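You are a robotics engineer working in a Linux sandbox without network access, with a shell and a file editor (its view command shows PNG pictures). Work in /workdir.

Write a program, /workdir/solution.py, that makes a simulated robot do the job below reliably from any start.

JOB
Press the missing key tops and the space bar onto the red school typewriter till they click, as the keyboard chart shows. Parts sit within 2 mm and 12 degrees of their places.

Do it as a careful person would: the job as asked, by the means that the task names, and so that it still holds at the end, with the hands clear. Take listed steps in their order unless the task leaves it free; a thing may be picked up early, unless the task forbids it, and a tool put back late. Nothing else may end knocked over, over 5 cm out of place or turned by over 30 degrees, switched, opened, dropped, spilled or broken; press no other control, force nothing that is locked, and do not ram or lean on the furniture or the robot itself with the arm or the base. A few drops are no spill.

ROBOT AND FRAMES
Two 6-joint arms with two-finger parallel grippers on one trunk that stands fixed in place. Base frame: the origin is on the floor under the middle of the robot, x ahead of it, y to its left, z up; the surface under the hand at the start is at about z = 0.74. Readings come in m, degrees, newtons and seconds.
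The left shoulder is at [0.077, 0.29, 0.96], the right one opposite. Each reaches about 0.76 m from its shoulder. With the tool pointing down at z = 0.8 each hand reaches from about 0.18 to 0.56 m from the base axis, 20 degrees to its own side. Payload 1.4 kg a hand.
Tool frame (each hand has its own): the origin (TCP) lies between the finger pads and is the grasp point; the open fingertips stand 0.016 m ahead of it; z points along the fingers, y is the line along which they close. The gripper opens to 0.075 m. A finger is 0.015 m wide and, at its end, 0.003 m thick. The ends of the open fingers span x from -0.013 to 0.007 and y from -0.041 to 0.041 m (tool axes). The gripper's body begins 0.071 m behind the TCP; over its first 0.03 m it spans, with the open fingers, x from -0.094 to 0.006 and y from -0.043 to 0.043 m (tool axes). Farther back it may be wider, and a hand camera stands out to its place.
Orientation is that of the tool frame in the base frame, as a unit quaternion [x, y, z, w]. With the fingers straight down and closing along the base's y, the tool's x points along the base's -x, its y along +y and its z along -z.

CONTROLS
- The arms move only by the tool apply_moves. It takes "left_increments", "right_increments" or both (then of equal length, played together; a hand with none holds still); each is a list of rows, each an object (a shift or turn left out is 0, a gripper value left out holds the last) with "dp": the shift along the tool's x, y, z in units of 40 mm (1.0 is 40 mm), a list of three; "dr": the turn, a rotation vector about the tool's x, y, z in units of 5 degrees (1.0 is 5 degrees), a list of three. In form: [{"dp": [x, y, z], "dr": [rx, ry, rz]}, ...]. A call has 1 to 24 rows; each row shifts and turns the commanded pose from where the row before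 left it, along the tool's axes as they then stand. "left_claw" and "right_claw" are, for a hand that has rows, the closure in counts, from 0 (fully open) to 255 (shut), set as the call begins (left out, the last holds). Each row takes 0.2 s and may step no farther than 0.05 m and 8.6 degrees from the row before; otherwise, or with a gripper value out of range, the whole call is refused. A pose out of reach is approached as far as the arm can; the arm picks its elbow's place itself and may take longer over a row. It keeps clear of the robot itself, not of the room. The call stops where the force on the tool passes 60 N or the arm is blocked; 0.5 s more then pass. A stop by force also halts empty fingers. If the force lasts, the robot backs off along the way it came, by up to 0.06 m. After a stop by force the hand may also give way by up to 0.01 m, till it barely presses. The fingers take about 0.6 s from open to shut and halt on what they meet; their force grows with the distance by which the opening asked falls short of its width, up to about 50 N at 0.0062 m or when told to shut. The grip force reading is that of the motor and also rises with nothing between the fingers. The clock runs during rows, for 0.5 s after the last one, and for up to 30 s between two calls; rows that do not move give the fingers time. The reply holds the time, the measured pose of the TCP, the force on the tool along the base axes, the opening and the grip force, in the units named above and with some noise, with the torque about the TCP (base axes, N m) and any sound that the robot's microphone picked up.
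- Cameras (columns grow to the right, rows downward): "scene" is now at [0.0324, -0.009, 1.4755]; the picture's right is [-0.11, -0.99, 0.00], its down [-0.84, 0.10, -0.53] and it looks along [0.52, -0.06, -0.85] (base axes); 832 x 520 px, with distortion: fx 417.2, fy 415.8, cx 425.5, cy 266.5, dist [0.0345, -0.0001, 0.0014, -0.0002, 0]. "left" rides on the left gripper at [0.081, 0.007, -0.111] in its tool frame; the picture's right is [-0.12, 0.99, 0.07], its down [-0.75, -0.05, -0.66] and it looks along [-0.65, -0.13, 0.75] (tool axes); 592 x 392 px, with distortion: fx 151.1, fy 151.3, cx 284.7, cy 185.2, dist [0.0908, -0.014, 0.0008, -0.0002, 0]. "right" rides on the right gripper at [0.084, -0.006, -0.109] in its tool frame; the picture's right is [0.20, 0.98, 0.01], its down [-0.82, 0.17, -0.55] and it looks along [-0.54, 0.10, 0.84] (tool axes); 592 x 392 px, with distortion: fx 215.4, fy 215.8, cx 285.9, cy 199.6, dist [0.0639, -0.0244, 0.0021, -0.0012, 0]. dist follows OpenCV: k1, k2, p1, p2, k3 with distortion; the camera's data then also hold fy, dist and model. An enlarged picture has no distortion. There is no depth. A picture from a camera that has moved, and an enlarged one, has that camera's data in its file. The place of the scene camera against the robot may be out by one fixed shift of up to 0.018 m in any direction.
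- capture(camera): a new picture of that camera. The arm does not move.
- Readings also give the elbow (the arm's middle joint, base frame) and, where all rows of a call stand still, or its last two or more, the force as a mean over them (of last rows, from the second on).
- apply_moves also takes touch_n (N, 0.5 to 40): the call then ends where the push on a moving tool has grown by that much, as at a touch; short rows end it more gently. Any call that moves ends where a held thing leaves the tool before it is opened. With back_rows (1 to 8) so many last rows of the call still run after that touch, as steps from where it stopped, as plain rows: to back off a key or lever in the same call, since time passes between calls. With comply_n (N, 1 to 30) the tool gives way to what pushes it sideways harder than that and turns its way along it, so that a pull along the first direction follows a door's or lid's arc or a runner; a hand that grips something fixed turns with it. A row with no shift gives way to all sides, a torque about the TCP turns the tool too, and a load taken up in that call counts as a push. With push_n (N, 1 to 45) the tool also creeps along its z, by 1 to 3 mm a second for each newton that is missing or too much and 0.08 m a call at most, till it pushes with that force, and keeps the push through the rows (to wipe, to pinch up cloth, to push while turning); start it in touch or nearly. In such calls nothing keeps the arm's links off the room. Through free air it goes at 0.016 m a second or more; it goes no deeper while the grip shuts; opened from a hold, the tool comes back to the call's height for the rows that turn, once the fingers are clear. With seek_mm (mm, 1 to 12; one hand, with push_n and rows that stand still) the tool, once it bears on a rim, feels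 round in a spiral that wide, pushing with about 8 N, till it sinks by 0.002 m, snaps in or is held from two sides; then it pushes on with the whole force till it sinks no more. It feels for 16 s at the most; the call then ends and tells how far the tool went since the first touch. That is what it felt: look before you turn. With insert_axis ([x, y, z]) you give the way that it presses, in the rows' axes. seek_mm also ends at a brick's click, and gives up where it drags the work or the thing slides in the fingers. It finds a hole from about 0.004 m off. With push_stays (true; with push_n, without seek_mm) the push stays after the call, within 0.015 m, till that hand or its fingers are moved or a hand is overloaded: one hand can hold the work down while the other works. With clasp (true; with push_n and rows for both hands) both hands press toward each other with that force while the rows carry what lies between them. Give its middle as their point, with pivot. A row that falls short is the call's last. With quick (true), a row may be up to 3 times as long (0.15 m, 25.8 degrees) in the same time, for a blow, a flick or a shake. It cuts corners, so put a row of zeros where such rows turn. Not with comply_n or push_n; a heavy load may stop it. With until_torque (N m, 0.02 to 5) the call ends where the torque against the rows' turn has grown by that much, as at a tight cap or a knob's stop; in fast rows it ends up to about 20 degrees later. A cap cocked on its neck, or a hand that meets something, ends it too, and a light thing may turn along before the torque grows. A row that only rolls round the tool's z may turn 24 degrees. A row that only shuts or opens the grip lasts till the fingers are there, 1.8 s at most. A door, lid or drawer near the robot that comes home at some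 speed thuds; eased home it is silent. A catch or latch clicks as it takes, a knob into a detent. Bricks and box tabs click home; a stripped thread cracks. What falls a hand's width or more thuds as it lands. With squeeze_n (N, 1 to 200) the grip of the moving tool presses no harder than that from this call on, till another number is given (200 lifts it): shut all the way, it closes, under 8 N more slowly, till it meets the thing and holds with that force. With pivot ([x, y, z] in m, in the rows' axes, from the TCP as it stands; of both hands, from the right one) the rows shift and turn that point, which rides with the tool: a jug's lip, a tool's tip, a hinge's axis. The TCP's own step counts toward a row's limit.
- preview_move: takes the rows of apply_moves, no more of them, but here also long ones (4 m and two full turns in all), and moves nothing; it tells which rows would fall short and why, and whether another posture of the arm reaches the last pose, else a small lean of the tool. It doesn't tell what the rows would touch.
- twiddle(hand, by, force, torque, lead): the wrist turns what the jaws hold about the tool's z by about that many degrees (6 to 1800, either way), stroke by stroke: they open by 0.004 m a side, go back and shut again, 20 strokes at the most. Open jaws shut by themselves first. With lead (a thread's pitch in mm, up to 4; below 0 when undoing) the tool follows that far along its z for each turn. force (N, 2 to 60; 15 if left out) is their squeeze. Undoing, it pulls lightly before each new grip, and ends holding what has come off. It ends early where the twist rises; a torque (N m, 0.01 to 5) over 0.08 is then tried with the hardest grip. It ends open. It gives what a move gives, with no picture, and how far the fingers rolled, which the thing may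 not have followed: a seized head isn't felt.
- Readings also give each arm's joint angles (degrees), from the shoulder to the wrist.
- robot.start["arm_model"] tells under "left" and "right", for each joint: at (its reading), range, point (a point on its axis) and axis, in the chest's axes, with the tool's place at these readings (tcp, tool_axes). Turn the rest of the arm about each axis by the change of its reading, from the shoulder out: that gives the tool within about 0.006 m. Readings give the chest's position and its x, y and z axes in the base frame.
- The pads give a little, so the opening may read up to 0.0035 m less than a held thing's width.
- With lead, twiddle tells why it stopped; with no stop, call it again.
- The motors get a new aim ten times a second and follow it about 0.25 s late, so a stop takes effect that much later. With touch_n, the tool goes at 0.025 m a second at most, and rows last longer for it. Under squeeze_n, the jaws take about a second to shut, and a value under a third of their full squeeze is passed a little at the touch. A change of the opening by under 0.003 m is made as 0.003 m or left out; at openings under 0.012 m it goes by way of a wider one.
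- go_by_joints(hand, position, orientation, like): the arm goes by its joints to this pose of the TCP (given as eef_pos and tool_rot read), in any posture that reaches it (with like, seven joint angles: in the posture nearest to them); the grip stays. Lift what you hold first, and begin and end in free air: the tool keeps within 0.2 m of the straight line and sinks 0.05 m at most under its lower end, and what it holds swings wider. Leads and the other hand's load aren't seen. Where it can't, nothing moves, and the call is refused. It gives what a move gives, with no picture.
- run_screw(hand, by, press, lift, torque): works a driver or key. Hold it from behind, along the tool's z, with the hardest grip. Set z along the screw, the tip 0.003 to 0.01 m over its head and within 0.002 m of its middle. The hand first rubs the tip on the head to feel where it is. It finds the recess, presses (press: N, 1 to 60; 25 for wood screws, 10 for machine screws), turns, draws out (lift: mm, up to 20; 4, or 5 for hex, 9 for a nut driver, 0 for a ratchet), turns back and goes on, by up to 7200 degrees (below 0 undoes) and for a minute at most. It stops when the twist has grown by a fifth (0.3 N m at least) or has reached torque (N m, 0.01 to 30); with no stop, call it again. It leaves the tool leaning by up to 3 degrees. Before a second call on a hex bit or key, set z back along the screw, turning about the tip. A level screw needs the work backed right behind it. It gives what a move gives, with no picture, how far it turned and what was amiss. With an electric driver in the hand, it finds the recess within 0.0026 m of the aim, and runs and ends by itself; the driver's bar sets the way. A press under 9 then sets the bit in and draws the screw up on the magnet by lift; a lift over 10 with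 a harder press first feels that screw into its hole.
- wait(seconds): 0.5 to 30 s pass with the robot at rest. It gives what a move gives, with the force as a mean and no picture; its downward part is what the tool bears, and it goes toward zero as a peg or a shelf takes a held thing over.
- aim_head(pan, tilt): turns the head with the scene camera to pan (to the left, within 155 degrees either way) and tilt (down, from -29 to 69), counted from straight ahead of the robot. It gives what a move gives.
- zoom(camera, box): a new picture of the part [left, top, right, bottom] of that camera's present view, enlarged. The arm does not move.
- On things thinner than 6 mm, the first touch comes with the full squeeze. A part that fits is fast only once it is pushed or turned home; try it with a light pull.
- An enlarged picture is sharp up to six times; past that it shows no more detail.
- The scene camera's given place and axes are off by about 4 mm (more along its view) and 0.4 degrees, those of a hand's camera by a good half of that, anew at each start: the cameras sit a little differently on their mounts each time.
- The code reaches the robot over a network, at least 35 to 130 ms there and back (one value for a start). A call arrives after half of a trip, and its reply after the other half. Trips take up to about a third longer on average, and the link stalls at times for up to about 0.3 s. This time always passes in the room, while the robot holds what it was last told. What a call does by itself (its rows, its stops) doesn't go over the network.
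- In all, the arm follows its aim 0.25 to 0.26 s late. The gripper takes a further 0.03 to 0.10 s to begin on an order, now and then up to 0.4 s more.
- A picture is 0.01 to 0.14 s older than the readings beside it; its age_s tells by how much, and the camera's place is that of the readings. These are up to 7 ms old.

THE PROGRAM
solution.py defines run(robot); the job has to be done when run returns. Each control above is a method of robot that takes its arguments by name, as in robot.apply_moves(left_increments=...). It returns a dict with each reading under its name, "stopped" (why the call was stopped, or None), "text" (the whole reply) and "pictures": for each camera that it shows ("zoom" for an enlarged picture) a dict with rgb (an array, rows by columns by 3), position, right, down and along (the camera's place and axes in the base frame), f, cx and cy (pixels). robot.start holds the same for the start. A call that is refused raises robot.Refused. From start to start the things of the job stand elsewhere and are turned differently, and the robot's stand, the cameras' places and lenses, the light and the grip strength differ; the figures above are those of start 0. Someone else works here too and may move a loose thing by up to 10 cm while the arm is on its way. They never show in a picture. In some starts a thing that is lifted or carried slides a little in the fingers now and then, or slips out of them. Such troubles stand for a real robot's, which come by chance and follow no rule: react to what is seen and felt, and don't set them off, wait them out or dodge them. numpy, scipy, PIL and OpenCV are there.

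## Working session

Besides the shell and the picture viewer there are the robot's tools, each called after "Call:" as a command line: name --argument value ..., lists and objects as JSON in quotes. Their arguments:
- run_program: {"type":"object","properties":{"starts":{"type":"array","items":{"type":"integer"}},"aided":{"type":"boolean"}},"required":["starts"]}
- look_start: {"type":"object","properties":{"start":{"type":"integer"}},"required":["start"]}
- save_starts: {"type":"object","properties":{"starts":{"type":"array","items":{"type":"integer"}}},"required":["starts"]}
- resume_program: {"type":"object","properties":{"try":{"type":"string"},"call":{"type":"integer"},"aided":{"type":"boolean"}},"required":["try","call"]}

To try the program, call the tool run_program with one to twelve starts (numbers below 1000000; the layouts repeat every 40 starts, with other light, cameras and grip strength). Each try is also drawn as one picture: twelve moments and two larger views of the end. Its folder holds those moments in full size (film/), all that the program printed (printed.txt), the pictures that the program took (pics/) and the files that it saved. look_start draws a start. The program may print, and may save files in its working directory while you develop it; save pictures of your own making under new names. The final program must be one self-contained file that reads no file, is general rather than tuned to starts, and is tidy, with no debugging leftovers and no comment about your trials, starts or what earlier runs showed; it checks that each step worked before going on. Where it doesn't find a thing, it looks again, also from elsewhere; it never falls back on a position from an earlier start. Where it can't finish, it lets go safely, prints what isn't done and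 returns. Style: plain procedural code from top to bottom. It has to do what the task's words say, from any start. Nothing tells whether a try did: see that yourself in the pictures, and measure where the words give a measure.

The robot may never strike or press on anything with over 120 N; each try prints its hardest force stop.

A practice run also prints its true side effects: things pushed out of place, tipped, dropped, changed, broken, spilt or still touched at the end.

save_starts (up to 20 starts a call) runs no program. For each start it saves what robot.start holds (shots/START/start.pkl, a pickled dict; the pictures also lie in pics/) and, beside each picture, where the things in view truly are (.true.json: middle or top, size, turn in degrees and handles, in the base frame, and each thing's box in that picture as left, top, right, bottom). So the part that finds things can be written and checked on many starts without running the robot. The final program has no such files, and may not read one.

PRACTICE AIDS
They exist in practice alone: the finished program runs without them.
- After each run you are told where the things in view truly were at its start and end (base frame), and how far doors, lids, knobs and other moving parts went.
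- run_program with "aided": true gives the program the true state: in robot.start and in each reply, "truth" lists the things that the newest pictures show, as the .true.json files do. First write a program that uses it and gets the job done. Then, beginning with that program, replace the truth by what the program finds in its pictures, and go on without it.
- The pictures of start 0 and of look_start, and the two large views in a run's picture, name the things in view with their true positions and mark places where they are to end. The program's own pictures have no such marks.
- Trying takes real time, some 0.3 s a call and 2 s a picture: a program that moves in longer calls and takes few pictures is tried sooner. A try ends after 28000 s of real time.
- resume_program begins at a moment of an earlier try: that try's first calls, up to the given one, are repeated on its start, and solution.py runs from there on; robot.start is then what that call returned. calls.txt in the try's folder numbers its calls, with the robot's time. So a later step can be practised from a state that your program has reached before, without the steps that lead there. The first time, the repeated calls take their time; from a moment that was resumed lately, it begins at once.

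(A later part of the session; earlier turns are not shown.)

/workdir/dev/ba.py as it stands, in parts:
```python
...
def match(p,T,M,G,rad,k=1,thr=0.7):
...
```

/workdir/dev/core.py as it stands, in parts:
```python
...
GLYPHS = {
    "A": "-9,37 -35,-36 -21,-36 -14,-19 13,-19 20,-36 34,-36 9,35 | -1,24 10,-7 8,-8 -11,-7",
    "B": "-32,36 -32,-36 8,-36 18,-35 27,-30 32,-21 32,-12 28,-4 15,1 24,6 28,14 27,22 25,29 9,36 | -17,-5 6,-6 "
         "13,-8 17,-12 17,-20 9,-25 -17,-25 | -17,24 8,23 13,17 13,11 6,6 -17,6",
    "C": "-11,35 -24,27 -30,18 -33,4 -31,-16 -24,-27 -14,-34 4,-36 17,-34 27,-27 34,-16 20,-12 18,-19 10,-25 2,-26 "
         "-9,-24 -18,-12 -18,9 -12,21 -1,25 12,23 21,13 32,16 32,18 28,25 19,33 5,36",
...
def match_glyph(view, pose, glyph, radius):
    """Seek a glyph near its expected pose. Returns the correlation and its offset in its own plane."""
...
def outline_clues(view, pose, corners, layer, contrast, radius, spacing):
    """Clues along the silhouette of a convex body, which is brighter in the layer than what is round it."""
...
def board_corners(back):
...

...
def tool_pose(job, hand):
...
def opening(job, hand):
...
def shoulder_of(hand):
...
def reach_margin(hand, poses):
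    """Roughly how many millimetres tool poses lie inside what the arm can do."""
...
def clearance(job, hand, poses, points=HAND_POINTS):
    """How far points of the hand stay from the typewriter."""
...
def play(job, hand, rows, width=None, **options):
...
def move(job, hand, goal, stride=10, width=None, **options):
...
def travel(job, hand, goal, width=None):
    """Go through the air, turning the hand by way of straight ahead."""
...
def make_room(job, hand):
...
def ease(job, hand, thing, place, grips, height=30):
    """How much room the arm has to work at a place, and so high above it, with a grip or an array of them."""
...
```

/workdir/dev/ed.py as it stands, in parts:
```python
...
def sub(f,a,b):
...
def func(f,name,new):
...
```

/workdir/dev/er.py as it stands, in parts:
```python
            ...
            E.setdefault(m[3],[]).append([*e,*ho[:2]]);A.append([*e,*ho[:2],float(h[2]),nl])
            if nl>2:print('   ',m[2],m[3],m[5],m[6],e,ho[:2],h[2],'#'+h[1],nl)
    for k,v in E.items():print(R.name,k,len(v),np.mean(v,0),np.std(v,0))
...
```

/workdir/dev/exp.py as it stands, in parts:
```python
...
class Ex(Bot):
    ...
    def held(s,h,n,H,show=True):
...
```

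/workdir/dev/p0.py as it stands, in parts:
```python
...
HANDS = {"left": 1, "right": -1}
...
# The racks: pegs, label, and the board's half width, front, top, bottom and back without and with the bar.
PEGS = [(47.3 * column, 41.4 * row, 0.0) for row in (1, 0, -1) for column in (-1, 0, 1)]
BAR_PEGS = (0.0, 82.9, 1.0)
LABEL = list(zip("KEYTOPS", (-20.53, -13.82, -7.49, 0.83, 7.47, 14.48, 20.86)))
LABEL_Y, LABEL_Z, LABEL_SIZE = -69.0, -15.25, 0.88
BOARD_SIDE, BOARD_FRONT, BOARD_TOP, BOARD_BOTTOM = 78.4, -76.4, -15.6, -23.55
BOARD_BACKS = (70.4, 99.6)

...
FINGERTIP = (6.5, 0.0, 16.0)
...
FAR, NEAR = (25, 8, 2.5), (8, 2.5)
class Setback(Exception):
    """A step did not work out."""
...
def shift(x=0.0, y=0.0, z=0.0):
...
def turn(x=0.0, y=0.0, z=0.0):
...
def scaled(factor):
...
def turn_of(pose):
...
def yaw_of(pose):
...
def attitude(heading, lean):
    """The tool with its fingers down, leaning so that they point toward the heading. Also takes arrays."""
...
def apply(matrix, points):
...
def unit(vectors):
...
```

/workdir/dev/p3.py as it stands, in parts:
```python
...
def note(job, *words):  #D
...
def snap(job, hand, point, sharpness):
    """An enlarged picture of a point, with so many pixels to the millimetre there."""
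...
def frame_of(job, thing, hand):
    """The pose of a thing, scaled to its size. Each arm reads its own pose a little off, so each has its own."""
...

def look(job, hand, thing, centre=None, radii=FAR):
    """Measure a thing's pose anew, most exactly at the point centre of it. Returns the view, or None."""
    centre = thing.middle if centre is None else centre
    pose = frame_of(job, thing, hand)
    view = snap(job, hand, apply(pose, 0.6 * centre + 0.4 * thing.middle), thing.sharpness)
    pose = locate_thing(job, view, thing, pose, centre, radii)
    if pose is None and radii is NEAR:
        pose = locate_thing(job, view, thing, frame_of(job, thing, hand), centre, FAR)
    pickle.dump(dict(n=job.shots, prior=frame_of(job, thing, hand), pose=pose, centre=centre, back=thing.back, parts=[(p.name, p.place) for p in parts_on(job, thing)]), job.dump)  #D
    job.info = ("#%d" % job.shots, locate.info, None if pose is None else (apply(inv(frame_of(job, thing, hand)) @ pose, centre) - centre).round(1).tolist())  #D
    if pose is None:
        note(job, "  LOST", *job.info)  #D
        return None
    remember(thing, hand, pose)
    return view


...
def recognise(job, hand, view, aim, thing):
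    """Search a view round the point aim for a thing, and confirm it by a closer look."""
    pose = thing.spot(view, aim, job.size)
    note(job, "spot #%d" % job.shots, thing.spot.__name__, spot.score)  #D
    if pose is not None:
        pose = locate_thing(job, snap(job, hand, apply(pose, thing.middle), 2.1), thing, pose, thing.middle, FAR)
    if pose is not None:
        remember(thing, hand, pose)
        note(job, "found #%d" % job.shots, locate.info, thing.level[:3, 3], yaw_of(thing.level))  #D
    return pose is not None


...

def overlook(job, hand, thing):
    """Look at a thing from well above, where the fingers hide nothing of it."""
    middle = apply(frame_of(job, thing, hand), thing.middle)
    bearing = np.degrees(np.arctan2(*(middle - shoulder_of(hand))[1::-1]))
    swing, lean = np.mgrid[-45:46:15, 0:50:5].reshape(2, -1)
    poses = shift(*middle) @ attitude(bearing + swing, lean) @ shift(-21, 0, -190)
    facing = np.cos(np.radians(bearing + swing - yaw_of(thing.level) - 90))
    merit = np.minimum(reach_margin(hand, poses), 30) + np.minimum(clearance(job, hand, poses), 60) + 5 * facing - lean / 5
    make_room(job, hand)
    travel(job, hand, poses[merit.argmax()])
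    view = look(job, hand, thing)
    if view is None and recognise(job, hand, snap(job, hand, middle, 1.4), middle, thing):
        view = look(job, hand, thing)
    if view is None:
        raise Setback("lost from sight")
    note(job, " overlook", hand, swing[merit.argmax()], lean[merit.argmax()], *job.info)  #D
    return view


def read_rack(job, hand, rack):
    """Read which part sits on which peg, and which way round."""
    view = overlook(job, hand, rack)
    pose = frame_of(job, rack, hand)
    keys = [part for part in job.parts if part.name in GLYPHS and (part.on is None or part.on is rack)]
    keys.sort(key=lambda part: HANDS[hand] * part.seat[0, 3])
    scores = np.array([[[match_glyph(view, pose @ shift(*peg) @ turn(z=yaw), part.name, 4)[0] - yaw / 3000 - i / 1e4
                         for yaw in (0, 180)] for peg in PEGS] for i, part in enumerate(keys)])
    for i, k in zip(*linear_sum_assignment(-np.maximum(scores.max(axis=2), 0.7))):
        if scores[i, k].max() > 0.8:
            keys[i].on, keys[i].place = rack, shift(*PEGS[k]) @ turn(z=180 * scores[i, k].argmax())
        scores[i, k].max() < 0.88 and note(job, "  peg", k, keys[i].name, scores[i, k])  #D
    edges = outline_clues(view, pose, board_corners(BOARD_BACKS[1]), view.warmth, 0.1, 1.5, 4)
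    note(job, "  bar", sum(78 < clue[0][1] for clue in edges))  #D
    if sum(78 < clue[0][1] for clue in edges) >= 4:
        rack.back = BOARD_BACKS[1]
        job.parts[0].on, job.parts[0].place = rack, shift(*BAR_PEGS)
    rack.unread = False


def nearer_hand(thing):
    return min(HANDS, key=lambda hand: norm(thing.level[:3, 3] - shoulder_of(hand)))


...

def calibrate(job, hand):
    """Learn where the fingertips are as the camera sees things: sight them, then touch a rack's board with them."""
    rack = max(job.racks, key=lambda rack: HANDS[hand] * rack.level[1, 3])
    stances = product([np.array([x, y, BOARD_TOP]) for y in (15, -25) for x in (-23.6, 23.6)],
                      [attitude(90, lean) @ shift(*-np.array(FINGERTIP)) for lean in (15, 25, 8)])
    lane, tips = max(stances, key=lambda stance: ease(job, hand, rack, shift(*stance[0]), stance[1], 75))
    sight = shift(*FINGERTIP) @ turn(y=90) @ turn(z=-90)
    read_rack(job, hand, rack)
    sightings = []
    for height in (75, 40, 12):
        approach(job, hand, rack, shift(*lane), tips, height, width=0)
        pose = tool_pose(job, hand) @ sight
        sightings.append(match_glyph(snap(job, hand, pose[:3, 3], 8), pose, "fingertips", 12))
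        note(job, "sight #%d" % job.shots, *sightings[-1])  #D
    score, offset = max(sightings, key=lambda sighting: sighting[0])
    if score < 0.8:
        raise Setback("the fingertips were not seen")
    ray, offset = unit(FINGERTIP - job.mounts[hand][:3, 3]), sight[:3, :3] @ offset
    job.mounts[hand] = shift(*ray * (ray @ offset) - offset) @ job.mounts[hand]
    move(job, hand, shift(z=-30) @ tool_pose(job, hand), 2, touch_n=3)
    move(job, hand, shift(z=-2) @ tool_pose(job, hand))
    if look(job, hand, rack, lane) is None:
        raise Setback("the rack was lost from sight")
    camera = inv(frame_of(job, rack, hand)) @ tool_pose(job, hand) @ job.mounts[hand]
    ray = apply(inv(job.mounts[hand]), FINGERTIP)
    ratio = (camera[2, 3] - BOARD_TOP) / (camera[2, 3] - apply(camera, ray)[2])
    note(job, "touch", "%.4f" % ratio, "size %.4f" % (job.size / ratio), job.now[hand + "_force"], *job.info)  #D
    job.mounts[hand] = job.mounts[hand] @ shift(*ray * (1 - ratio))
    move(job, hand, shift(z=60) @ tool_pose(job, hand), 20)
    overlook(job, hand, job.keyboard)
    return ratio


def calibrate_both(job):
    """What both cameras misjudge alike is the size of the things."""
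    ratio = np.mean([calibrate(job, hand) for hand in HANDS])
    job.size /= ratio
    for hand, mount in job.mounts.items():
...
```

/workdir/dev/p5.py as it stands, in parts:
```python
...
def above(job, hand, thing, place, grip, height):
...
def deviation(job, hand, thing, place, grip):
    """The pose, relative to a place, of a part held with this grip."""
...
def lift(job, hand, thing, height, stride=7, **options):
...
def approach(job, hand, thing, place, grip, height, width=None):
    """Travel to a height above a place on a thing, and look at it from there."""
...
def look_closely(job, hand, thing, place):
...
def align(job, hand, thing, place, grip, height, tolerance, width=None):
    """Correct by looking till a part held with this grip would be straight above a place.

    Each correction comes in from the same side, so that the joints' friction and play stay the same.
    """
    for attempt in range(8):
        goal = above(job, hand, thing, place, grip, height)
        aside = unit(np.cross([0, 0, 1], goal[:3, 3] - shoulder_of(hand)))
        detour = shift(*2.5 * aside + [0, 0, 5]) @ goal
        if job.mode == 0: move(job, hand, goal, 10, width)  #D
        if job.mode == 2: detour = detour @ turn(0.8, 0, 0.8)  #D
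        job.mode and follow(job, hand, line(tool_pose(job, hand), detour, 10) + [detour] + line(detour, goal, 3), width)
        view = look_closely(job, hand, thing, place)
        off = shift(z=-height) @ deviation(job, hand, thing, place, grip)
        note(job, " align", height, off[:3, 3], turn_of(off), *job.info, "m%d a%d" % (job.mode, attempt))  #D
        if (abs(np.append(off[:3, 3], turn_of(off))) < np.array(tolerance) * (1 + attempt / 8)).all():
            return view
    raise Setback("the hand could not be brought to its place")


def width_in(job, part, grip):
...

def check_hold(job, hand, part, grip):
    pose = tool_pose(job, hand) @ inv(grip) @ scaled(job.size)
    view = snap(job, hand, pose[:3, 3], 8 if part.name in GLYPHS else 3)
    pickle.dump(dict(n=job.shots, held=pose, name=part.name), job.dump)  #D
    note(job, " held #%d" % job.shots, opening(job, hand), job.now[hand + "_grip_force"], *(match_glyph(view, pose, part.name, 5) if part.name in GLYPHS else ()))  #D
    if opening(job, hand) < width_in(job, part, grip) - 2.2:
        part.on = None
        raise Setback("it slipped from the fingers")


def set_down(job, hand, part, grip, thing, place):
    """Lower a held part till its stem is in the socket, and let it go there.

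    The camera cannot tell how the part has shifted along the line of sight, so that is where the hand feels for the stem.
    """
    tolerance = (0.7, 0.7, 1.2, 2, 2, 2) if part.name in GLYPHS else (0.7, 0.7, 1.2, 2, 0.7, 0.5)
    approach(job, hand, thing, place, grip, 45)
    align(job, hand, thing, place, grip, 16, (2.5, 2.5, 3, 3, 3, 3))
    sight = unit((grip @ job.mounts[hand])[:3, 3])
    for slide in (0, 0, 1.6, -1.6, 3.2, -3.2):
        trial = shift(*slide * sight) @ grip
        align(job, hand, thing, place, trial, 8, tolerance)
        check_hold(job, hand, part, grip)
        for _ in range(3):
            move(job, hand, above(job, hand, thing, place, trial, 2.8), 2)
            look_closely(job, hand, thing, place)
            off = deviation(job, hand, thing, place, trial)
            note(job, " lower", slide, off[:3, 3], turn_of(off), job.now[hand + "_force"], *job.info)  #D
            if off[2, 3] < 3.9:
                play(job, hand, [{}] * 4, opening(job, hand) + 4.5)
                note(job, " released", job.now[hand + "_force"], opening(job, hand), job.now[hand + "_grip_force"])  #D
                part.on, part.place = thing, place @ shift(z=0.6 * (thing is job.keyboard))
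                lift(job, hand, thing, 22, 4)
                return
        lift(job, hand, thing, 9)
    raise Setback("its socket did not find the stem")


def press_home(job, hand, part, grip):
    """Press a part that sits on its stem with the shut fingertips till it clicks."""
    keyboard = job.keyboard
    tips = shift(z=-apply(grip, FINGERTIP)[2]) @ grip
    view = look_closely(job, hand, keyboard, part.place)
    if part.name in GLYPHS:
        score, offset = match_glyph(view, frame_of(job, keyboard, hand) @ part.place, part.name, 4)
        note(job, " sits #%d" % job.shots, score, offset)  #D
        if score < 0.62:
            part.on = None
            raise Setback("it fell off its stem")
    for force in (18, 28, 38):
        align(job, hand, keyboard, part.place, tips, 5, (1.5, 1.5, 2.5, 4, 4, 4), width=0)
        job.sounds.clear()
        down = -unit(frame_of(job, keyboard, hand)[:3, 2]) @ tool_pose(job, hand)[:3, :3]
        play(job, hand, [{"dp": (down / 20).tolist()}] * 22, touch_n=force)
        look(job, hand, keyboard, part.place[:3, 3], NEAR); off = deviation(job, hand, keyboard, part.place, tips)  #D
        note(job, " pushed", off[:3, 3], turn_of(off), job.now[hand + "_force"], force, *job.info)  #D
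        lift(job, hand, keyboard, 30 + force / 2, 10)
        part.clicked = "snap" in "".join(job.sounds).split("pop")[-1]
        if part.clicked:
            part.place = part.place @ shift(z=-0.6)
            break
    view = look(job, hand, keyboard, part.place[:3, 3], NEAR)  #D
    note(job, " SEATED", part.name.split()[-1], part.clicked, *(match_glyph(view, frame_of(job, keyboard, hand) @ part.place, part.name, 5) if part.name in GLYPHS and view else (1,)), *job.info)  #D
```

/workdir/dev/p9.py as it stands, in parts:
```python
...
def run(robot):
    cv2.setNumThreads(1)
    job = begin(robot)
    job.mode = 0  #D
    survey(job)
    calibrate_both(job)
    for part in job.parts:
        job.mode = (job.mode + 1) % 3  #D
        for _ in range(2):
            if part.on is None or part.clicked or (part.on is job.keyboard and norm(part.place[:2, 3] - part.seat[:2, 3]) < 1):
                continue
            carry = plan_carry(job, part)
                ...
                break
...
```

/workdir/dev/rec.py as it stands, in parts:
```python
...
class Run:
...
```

View /workdir/tmp/a.png

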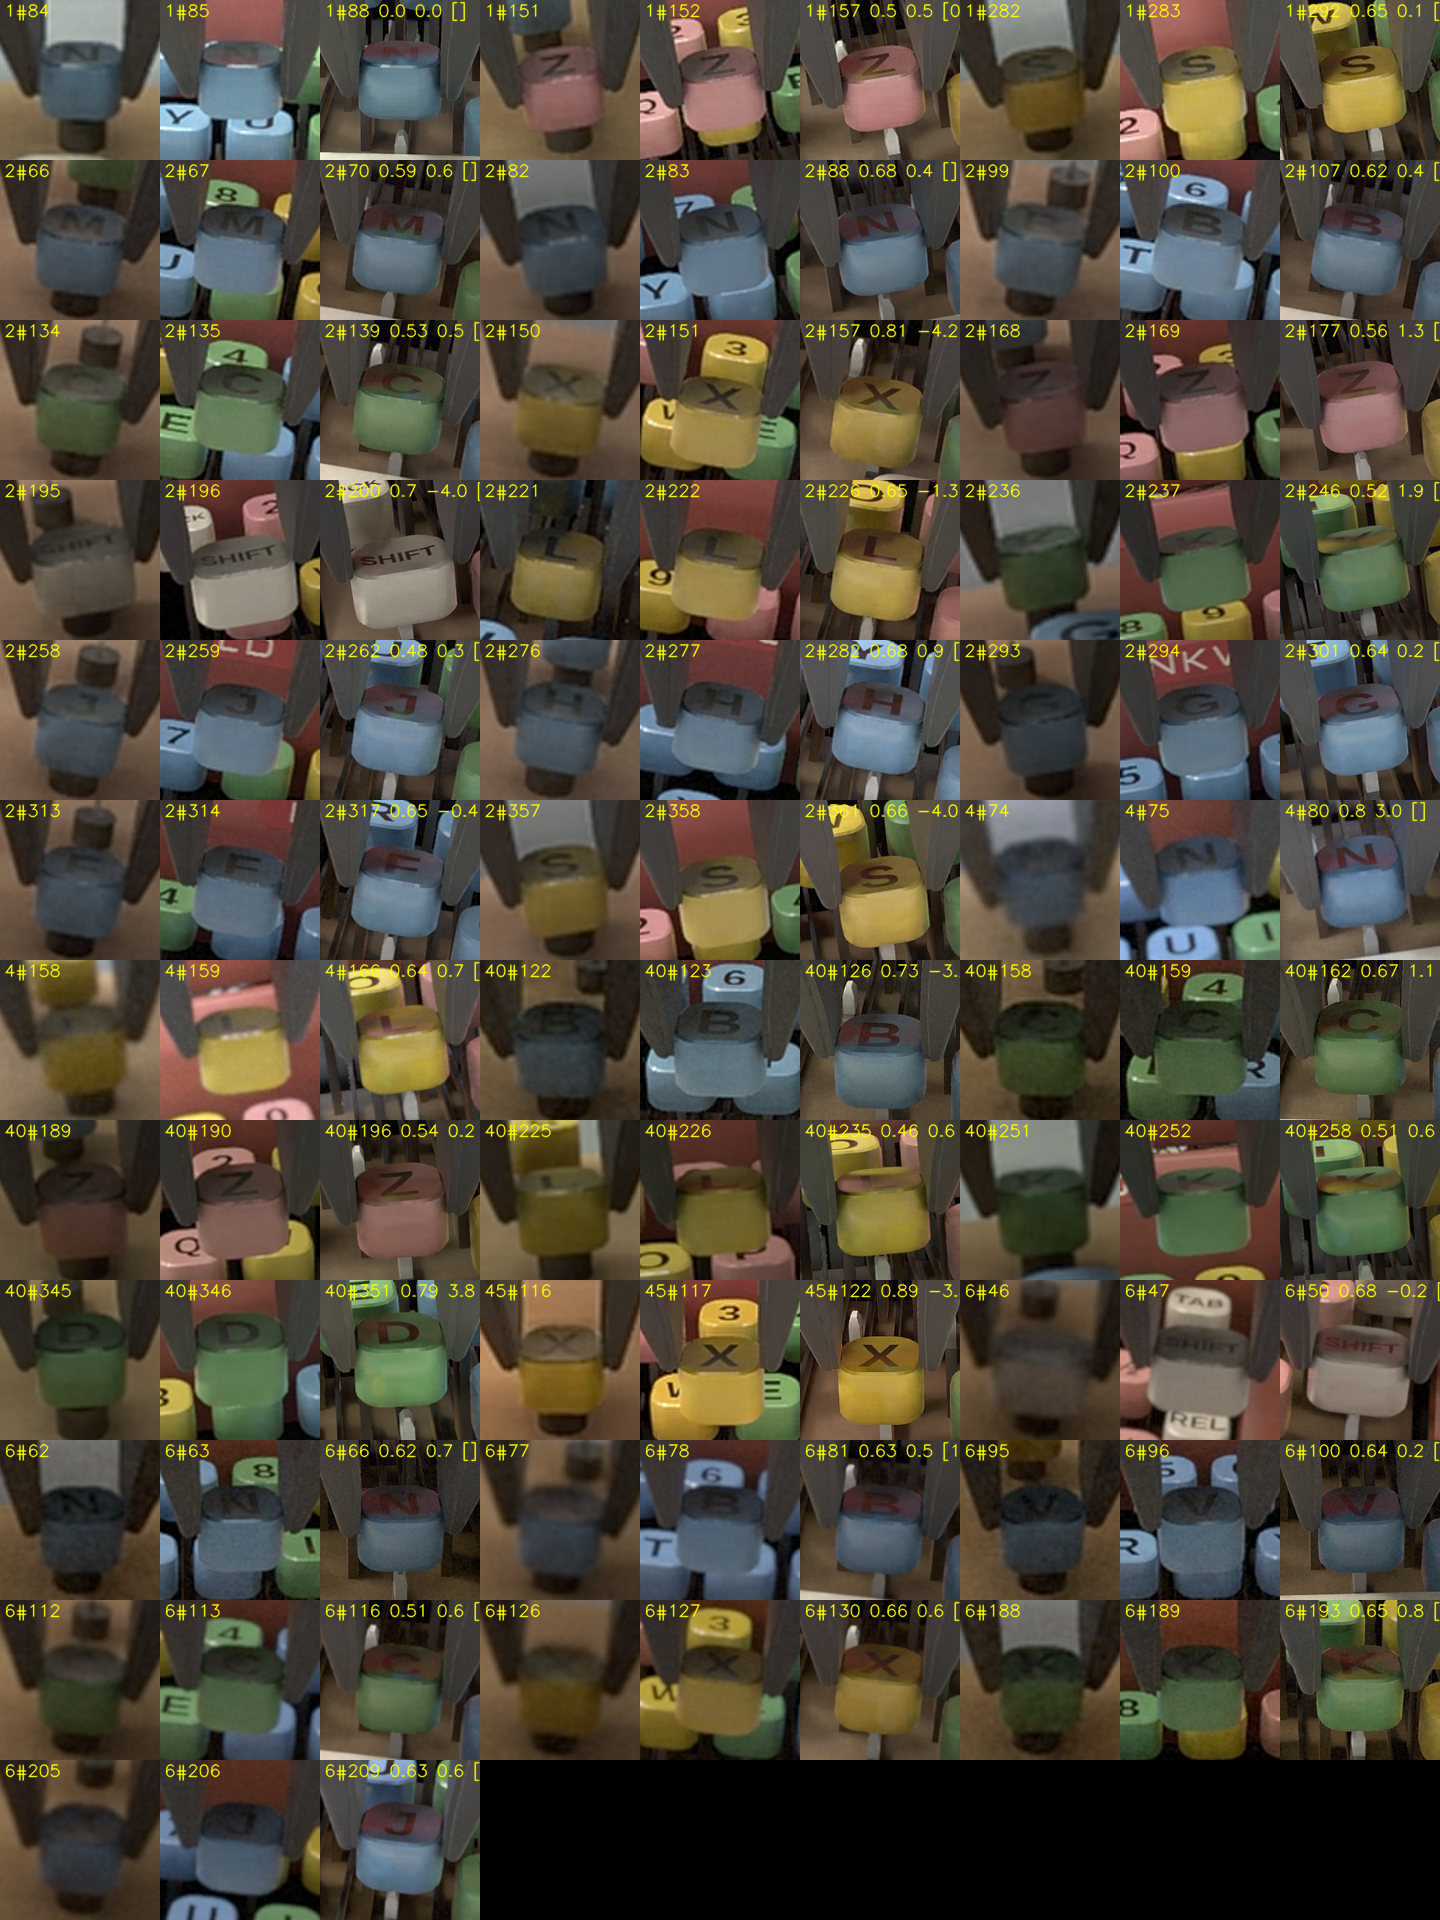

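```bash
cd /workdir/dev; cat > t6.py <<'E'
from rec import *
import re
for d in sorted(glob.glob('/workdir/runs/'+sys.argv[1])):
    R=Run(d.split('/')[-1]);t=open(d+'/log.txt').read()
    for b in re.split(r'\n(?= *[\d.]+ PART)',t)[1:]:
        h=re.search(r'held #(\d+) \S+ \S+ (\S+) \[(.*?)\]',b);g=re.search(r'gripped .*#(\d+)',b)
        if not h: continue
        o=np.array(h[3].split(),float)
        if abs(o[1]-.35)<1.5: continue
        print(R.name,b[:50].split('\n')[0],o)
E
python3 t6.py '018_*'; sed -i 's/if nl>2:print/if nl>2 and len(sys.argv)<3 or abs(ho[1]-.35)>1.5:print/' er.py; python3 er.py '018_*' x | grep '^   '
```

```text
018_start2  301.4 PART X right 35.0 0.0 28.0 [ -55.5  -105.05 [ 0.06 -4.17  0.  ]
018_start2  380.1 PART SHIFT left 35.0 0.0 28.0 [ -94.1 -106. [-0.54 -4.    0.  ]
018_start2  436.4 PART L right 35.0 0.0 28.0 [ 65.   -86.35]  [-0.01 -1.27  0.  ]
018_start2  473.3 PART K left 22.08 0.0 40.0 [ 46.87 -86.35]  [0.27 1.91 0.  ]
018_start2  710.3 PART S left 35.0 0.0 28.0 [-61.91 -86.35] 1 [-0.74 -4.    0.  ]
018_start4  145.8 PART N left 35.0 0.0 28.0 [  18.46 -105.05] [-0.12  2.97  0.  ]
018_start40  210.6 PART B right 35.0 0.0 28.0 [  -0.03 -105.05 [ 0.33 -3.16  0.  ]
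018_start40  664.0 PART D left 35.0 0.0 28.0 [-43.78 -86.35] 1 [0.05 3.78 0.  ]
018_start45  225.7 PART X right 35.0 0.0 28.0 [ -55.5  -105.05 [ 0.24 -3.45  0.  ]
    X r 0.0 28.0 [-0.52  0.97 -2.41] [ 0.06 -4.17] 0.81 #157 2
    L r 0.0 28.0 [-0.08  0.47 -0.49] [-0.01 -1.27] 0.65 #226 1
    K l 0.0 40.0 [-0.99  1.31  0.29] [0.27 1.91] 0.52 #246 2
    S l 0.0 28.0 [-0.65  1.77 -2.27] [-0.74 -4.  ] 0.66 #361 1
    B r 0.0 28.0 [ 0.   0.3 -2.8] [ 0.33 -3.16] 0.73 #126 1
    D l 0.0 28.0 [-0.69  1.12  0.68] [0.05 3.78] 0.79 #351 1
    X r 0.0 28.0 [-0.91  1.9  -2.84] [ 0.24 -3.45] 0.89 #122 2
```

```bash
cd /workdir/dev; cat ed.py; cat build.py; cat > e18.py <<'E'
from ed import *
sub('p0.py','(47.3 * column, 41.4 * row, 0.0)','(47.63 * column, 41.69 * row, 0.0)')
sub('p0.py','(0.0, 82.9, 1.0)','(0.0, 83.5, 1.0)')
sub('p0.py','(-20.53, -13.82, -7.49, 0.83, 7.47, 14.48, 20.86)','(-20.67, -13.92, -7.54, 0.84, 7.52, 14.58, 21.0)')
sub('p0.py','-69.0, -15.25, 0.88','-69.5, -15.35, 0.885')
sub('p0.py','78.4, -76.4, -15.6, -23.55','78.95, -76.95, -15.7, -23.7')
sub('p0.py','(70.4, 99.6)','(70.9, 100.3)')
sub('p3.py','def look(job, hand, thing, centre=None, radii=FAR):','def look(job, hand, thing, centre=None, radii=FAR, zoom=1.0):')
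sub('p3.py','0.4 * thing.middle), thing.sharpness)','0.4 * thing.middle), zoom * thing.sharpness)')
func('p3.py','overlook','''def overlook(job, hand, thing):
    """Look at a thing from well above, where the fingers hide nothing of it."""
    middle = apply(frame_of(job, thing, hand), thing.middle)
    bearing = np.degrees(np.arctan2(*(middle - shoulder_of(hand))[1::-1]))
    swing, lean = np.mgrid[-45:46:15, 0:50:5].reshape(2, -1)
    poses = shift(*middle) @ attitude(bearing + swing, lean) @ shift(-21, 0, -190)
    facing = np.cos(np.radians(bearing + swing - yaw_of(thing.level) - 90))
    room = np.minimum(reach_margin(hand, poses), 30) + np.minimum(clearance(job, hand, poses), 60)
    make_room(job, hand)
    travel(job, hand, poses[np.argmax(room + 5 * facing - abs(lean - 20) / 5)], width=0)
    view = look(job, hand, thing, zoom=0.75)
    if view is None and recognise(job, hand, snap(job, hand, middle, 1.2), middle, thing):
        view = look(job, hand, thing, zoom=0.75)
    if view is None:
        raise Setback("lost from sight")
    note(job, " overlook", hand, *job.info)  #D
    return view
''')
sub('p3.py','travel(job, hand, poses[np.argmax(room + 5 * facing - abs(lean - 20) / 5)], width=0)','travel(job, hand, poses[np.argmax(room + 5 * facing - abs(lean - 20) / 5)])')
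sub('p3.py','apply(pose, thing.middle), 2.1), thing','apply(pose, thing.middle), 0.75 * thing.sharpness), thing')
func('p3.py','read_rack','''def read_rack(job, hand, rack, sights):
    """Read which part sits on which peg, and which way round. Glare may hide a letter in one of the sights."""
    keys = [part for part in job.parts if part.name in GLYPHS and (part.on is None or part.on is rack)]
    keys.sort(key=lambda part: HANDS[hand] * part.seat[0, 3])
    scores = np.max([[[[match_glyph(view, pose @ shift(*peg) @ turn(z=yaw), part.name, 4)[0] - yaw / 3000 - i / 1e4
                        for yaw in (0, 180)] for peg in PEGS] for i, part in enumerate(keys)]
                     for view, pose in sights], axis=0)
    for i, k in zip(*linear_sum_assignment(-np.maximum(scores.max(axis=2), 0.7))):
        if scores[i, k].max() > 0.78:
            keys[i].on, keys[i].place = rack, shift(*PEGS[k]) @ turn(z=180 * scores[i, k].argmax())
        scores[i, k].max() < 0.88 and note(job, "  peg", k, keys[i].name, scores[i, k])  #D
    rack.unread = False


def find_bar(job, hand, rack, view):
    """The rack that holds the space bar has the longer board."""
    edges = outline_clues(view, frame_of(job, rack, hand), board_corners(BOARD_BACKS[1]), view.warmth, 0.1, 1.5, 4)
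    note(job, "  bar", sum(78 < clue[0][1] for clue in edges))  #D
    if sum(clue[0][1] > 78 for clue in edges) >= 4:
        rack.back = BOARD_BACKS[1]
        job.parts[0].on, job.parts[0].place = rack, shift(*BAR_PEGS)
''')
func('p3.py','nearer_hand','')
func('p3.py','calibrate','''def calibrate(job, hand):
    """Learn where the fingertips are as the camera sees things: sight them, then touch a rack's board with them."""
    rack = max(job.racks, key=lambda rack: HANDS[hand] * rack.level[1, 3])
    stances = product([np.array([x, y, BOARD_TOP]) for y in (15, -25) for x in (-23.8, 23.8)],
                      [attitude(90, lean) @ shift(*-np.array(FINGERTIP)) for lean in (15, 25, 8, 35)])
    lane, tips = max(stances, key=lambda stance: ease(job, hand, rack, shift(*stance[0]), stance[1], 75))
    sights = [(overlook(job, hand, rack), frame_of(job, rack, hand))]
    find_bar(job, hand, rack, sights[0][0])
    face = shift(*FINGERTIP) @ turn(y=90) @ turn(z=-90)
    matches = []
    for height in (75, 40, 12):
        sights.append((approach(job, hand, rack, shift(*lane), tips, height, width=0), frame_of(job, rack, hand)))
        pose = tool_pose(job, hand) @ face
        matches.append(match_glyph(snap(job, hand, pose[:3, 3], 8), pose, "fingertips", 12))
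        note(job, "sight #%d" % job.shots, *matches[-1])  #D
    read_rack(job, hand, rack, sights)
    score, offset = max(matches, key=lambda match: match[0])
    if score < 0.8:
        raise Setback("the fingertips were not seen")
    ray, offset = unit(FINGERTIP - job.mounts[hand][:3, 3]), face[:3, :3] @ offset
    job.mounts[hand] = shift(*ray * (ray @ offset) - offset) @ job.mounts[hand]
    ray, lowest = apply(inv(job.mounts[hand]), FINGERTIP), np.inf
    for _ in range(6):
        move(job, hand, shift(z=-30) @ tool_pose(job, hand), 2, touch_n=4)
        look_closely(job, hand, rack, shift(*lane))
        camera = inv(frame_of(job, rack, hand)) @ tool_pose(job, hand) @ job.mounts[hand]
        sunk, lowest = lowest - apply(camera, ray)[2], apply(camera, ray)[2]
        note(job, "touch", lowest - BOARD_TOP, job.now[hand + "_force"], *job.info)  #D
        if sunk < 0.7:
            break
    ratio = (camera[2, 3] - BOARD_TOP) / (camera[2, 3] - lowest)
    note(job, "ratio", "%.4f" % ratio, "gives %.4f" % (job.size / ratio))  #D
    job.mounts[hand] = job.mounts[hand] @ shift(*ray * (1 - ratio))
    move(job, hand, shift(z=60) @ tool_pose(job, hand), 20)
    overlook(job, hand, job.keyboard)
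    return ratio
''')
sub('p5.py','''        if job.mode == 0: move(job, hand, goal, 10, width)  #D
        if job.mode == 2: detour = detour @ turn(0.8, 0, 0.8)  #D
        job.mode and follow''','        follow')
sub('p5.py','"m%d a%d" % (job.mode, attempt)','"m1 a%d" % attempt')
sub('p9.py','    job.mode = 0  #D\n','')
sub('p9.py','        job.mode = (job.mode + 1) % 3  #D\n','')
func('p5.py','check_hold','''def check_hold(job, hand, part, grip):
    """Make sure that a part is still held. Returns the grip, corrected by how far the part has slid up or down."""
    if opening(job, hand) < width_in(job, part, grip) - 2.2:
        note(job, " opening", opening(job, hand))  #D
        part.on = None
        raise Setback("it slipped from the fingers")
    pose = tool_pose(job, hand) @ inv(grip) @ scaled(job.size)
    view = snap(job, hand, pose[:3, 3], 8 if part.name in GLYPHS else 3)
    pickle.dump(dict(n=job.shots, held=pose, name=part.name), job.dump)  #D
    score, offset = match_glyph(view, pose, part.name, 9) if part.name in GLYPHS else (0, np.zeros(3))
    note(job, " held #%d" % job.shots, opening(job, hand), job.now[hand + "_grip_force"], score, offset)  #D
    if score < 0.55 or abs(offset @ grip[:3, 1]) > 1.5:
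        return grip
    eye = (grip @ job.mounts[hand])[:3, 3]
    return shift(z=eye[2] * (norm(eye[:2]) / norm((eye - offset)[:2]) - 1)) @ grip
''')
func('p5.py','set_down','''def set_down(job, hand, part, grip, thing, place):
    """Lower a held part till its stem is in the socket, and let it go there.

    The camera cannot tell how the part has shifted along the line of sight, so that is where the hand feels for the stem.
    """
    tolerance = (0.7, 0.7, 1.2, 2, 2, 2) if part.name in GLYPHS else (0.7, 0.7, 1.2, 2, 0.7, 0.5)
    approach(job, hand, thing, place, grip, 45)
    grip = check_hold(job, hand, part, grip)
    align(job, hand, thing, place, grip, 16, (2.5, 2.5, 3, 3, 3, 3))
    sight = unit((grip @ job.mounts[hand])[:3, 3])
    job.sounds.clear()
    for slide in (0, 0, 1.5, -1.5, 3, -3):
        align(job, hand, thing, place, shift(*slide * sight) @ grip, 8.5, tolerance)
        grip = check_hold(job, hand, part, grip)
        trial = shift(*slide * sight) @ grip
        for _ in range(2):
            move(job, hand, above(job, hand, thing, place, trial, 2.2), 2)
            look_closely(job, hand, thing, place)
            off = deviation(job, hand, thing, place, trial)
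            note(job, " lower", slide, off[:3, 3], turn_of(off), job.now[hand + "_force"], *job.info)  #D
            if off[2, 3] < 3.2:
                play(job, hand, [{}] * 4, opening(job, hand) + 4.5)
                note(job, " released", job.now[hand + "_force"], opening(job, hand), job.now[hand + "_grip_force"])  #D
                part.on, part.place = thing, place @ shift(z=0.6 * (thing is job.keyboard))
                lift(job, hand, thing, 22, 4)
                return
        lift(job, hand, thing, 9)
    raise Setback("its socket did not find the stem")
''')
sub('p5.py','for force in (18, 28, 38):','for force in (20, 30, 40):')
sub('p5.py','''        job.sounds.clear()
        down =''','        down =')
sub('p5.py','(1.5, 1.5, 2.5, 4, 4, 4), width=0','(1.5, 1.5, 4, 4, 4, 4), width=0')
sub('p5.py','[{"dp": (down / 20).tolist()}] * 22','[{"dp": (down * force / 320).tolist()}] * 16')
E
python3 e18.py; python3 build.py; cd ..; python3 -c "import solution"; sed -n 1,40p dev/reach.py
```

```text
import re
def sub(f,a,b):
    s=open(f).read();assert s.count(a)==1,(f,a,s.count(a));open(f,'w').write(s.replace(a,b))
def func(f,name,new):
    s=open(f).read();m=re.search(r'^def %s\(.*?(?=^\n\n|\Z)'%name,s,re.S|re.M);assert m,name
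    open(f,'w').write(s[:m.start()]+(new.strip('\n')+'\n' if new.strip() else '')+s[m.end()+(0 if new.strip() else 2):])
import sys,glob,re
s=''.join(open(f).read() for f in sorted(glob.glob('/workdir/dev/p[0-9].py')))
s=s.replace('@GLYPHS\n',open('/workdir/dev/glyphs.txt').read()).rstrip('\n')+'\n'
open('/workdir/dev/core.py','w').write(s)
if 'clean' in sys.argv: s=re.sub(r'\n{4,}','\n\n\n',''.join(l for l in s.splitlines(True) if not l.rstrip().endswith('#D')))
open('/workdir/solution.py','w').write(s)
compile(s,'solution.py','exec')
from exp import *
import json,glob
def cik(h,T):
    s=1 if h=='right' else -1
    x,z=T[:3,0],T[:3,2]
    w=T[:3,3]-0.166*z-0.045*x-[0.06,-0.3*s,0.96]
    phi=np.arctan2(w[1],w[0]);er=np.array([np.cos(phi),np.sin(phi),0]);en=np.array([-er[1],er[0],0])
    d=unit(z-en*(z@en));j4=w-0.074*d
    r,hz=j4@er-0.02,j4[2];D=np.hypot(r,hz);L1,L2=0.264,0.2523
    bend=np.arccos(np.clip((D*D-L1*L1-L2*L2)/(2*L1*L2),-1,1))
    q2=np.arctan2(r,hz)-np.arctan2(L2*np.sin(bend),L1+L2*np.cos(bend));q3=bend+np.radians(13.77)
    q4=np.arctan2(d@er,d[2])%(2*np.pi)-q2-q3
    q5=np.pi/2-s*np.arcsin(z@en)
    a=np.cross(en,d);q6=np.arctan2(np.cross(a,x)@z,a@x)*s
    q=np.degrees([s*phi,q2,q3,q4,q5,q6])
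    return q,min((0.5163-D)*1000,(88-abs(q[3]))*2,(118-abs(q[5]))*2,(88-abs(q[4]-90))*2)
def layout(s):
    T={}
    for f in glob.glob(f'/workdir/shots/{s}/pics/*.true.json'):
        for t in json.load(open(f))['things']: T[t['name']]=t
    t=T['red school typewriter'];sc=t['size'][0]/0.35;z=t['foot_top_z'][0]
    W=frame(Rz(t['yaw']),[*t['centre'][:2],z]);R={}
    for h in RK:
        c=[(T[f'letter {n.lower()} key top'],v) for n,v in RK[h].items() if f'letter {n.lower()} key top' in T]
        if c:
            o=np.array([t['centre']-Rz(t['yaw'])@v*sc for t,v in c]);assert o.std(0).max()<0.002,s
            R[h]=frame(Rz(c[0][0]['yaw']),o.mean(0)+[0,0,0.0045])
    return sc,W,R
if __name__=='__main__':
  st=pickle.load(open('/workdir/shots/0/start.pkl','rb'))
  for h in('left','right'):
    a=arm_of(st,h);q=np.array([20,40,60,30,110,70.]);print(cik(h,fk(a,q)))
  ST=dict(STEM);ST['sl']=np.array([-94.7,-106,39.4])/1000;ST['sr']=np.array([111.2,-106,39.4])/1000;ST['bar']=np.array([5.5,-126,36])/1000
  for s in range(40):
    sc,W,R=layout(s)
    line=f'{s:2d} yaw {np.degrees(np.arctan2(W[1,0],W[0,0])):5.0f} '
    def marg(h,F,p,k,l): return min(cik(h,F@tr(p*sc+[0,0,dz])@grip(l,-0.003,0.0045,90+k))[1] for dz in(0,0.03))
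    for h in R:
        for n in list(RK[h])[:9]+(['bar'] if h=='right' else []):
            src=RK[h].get(n,np.array([0,0.083,0]));dst=ST[n if n!='SHIFT' else 's'+h[0]]
```

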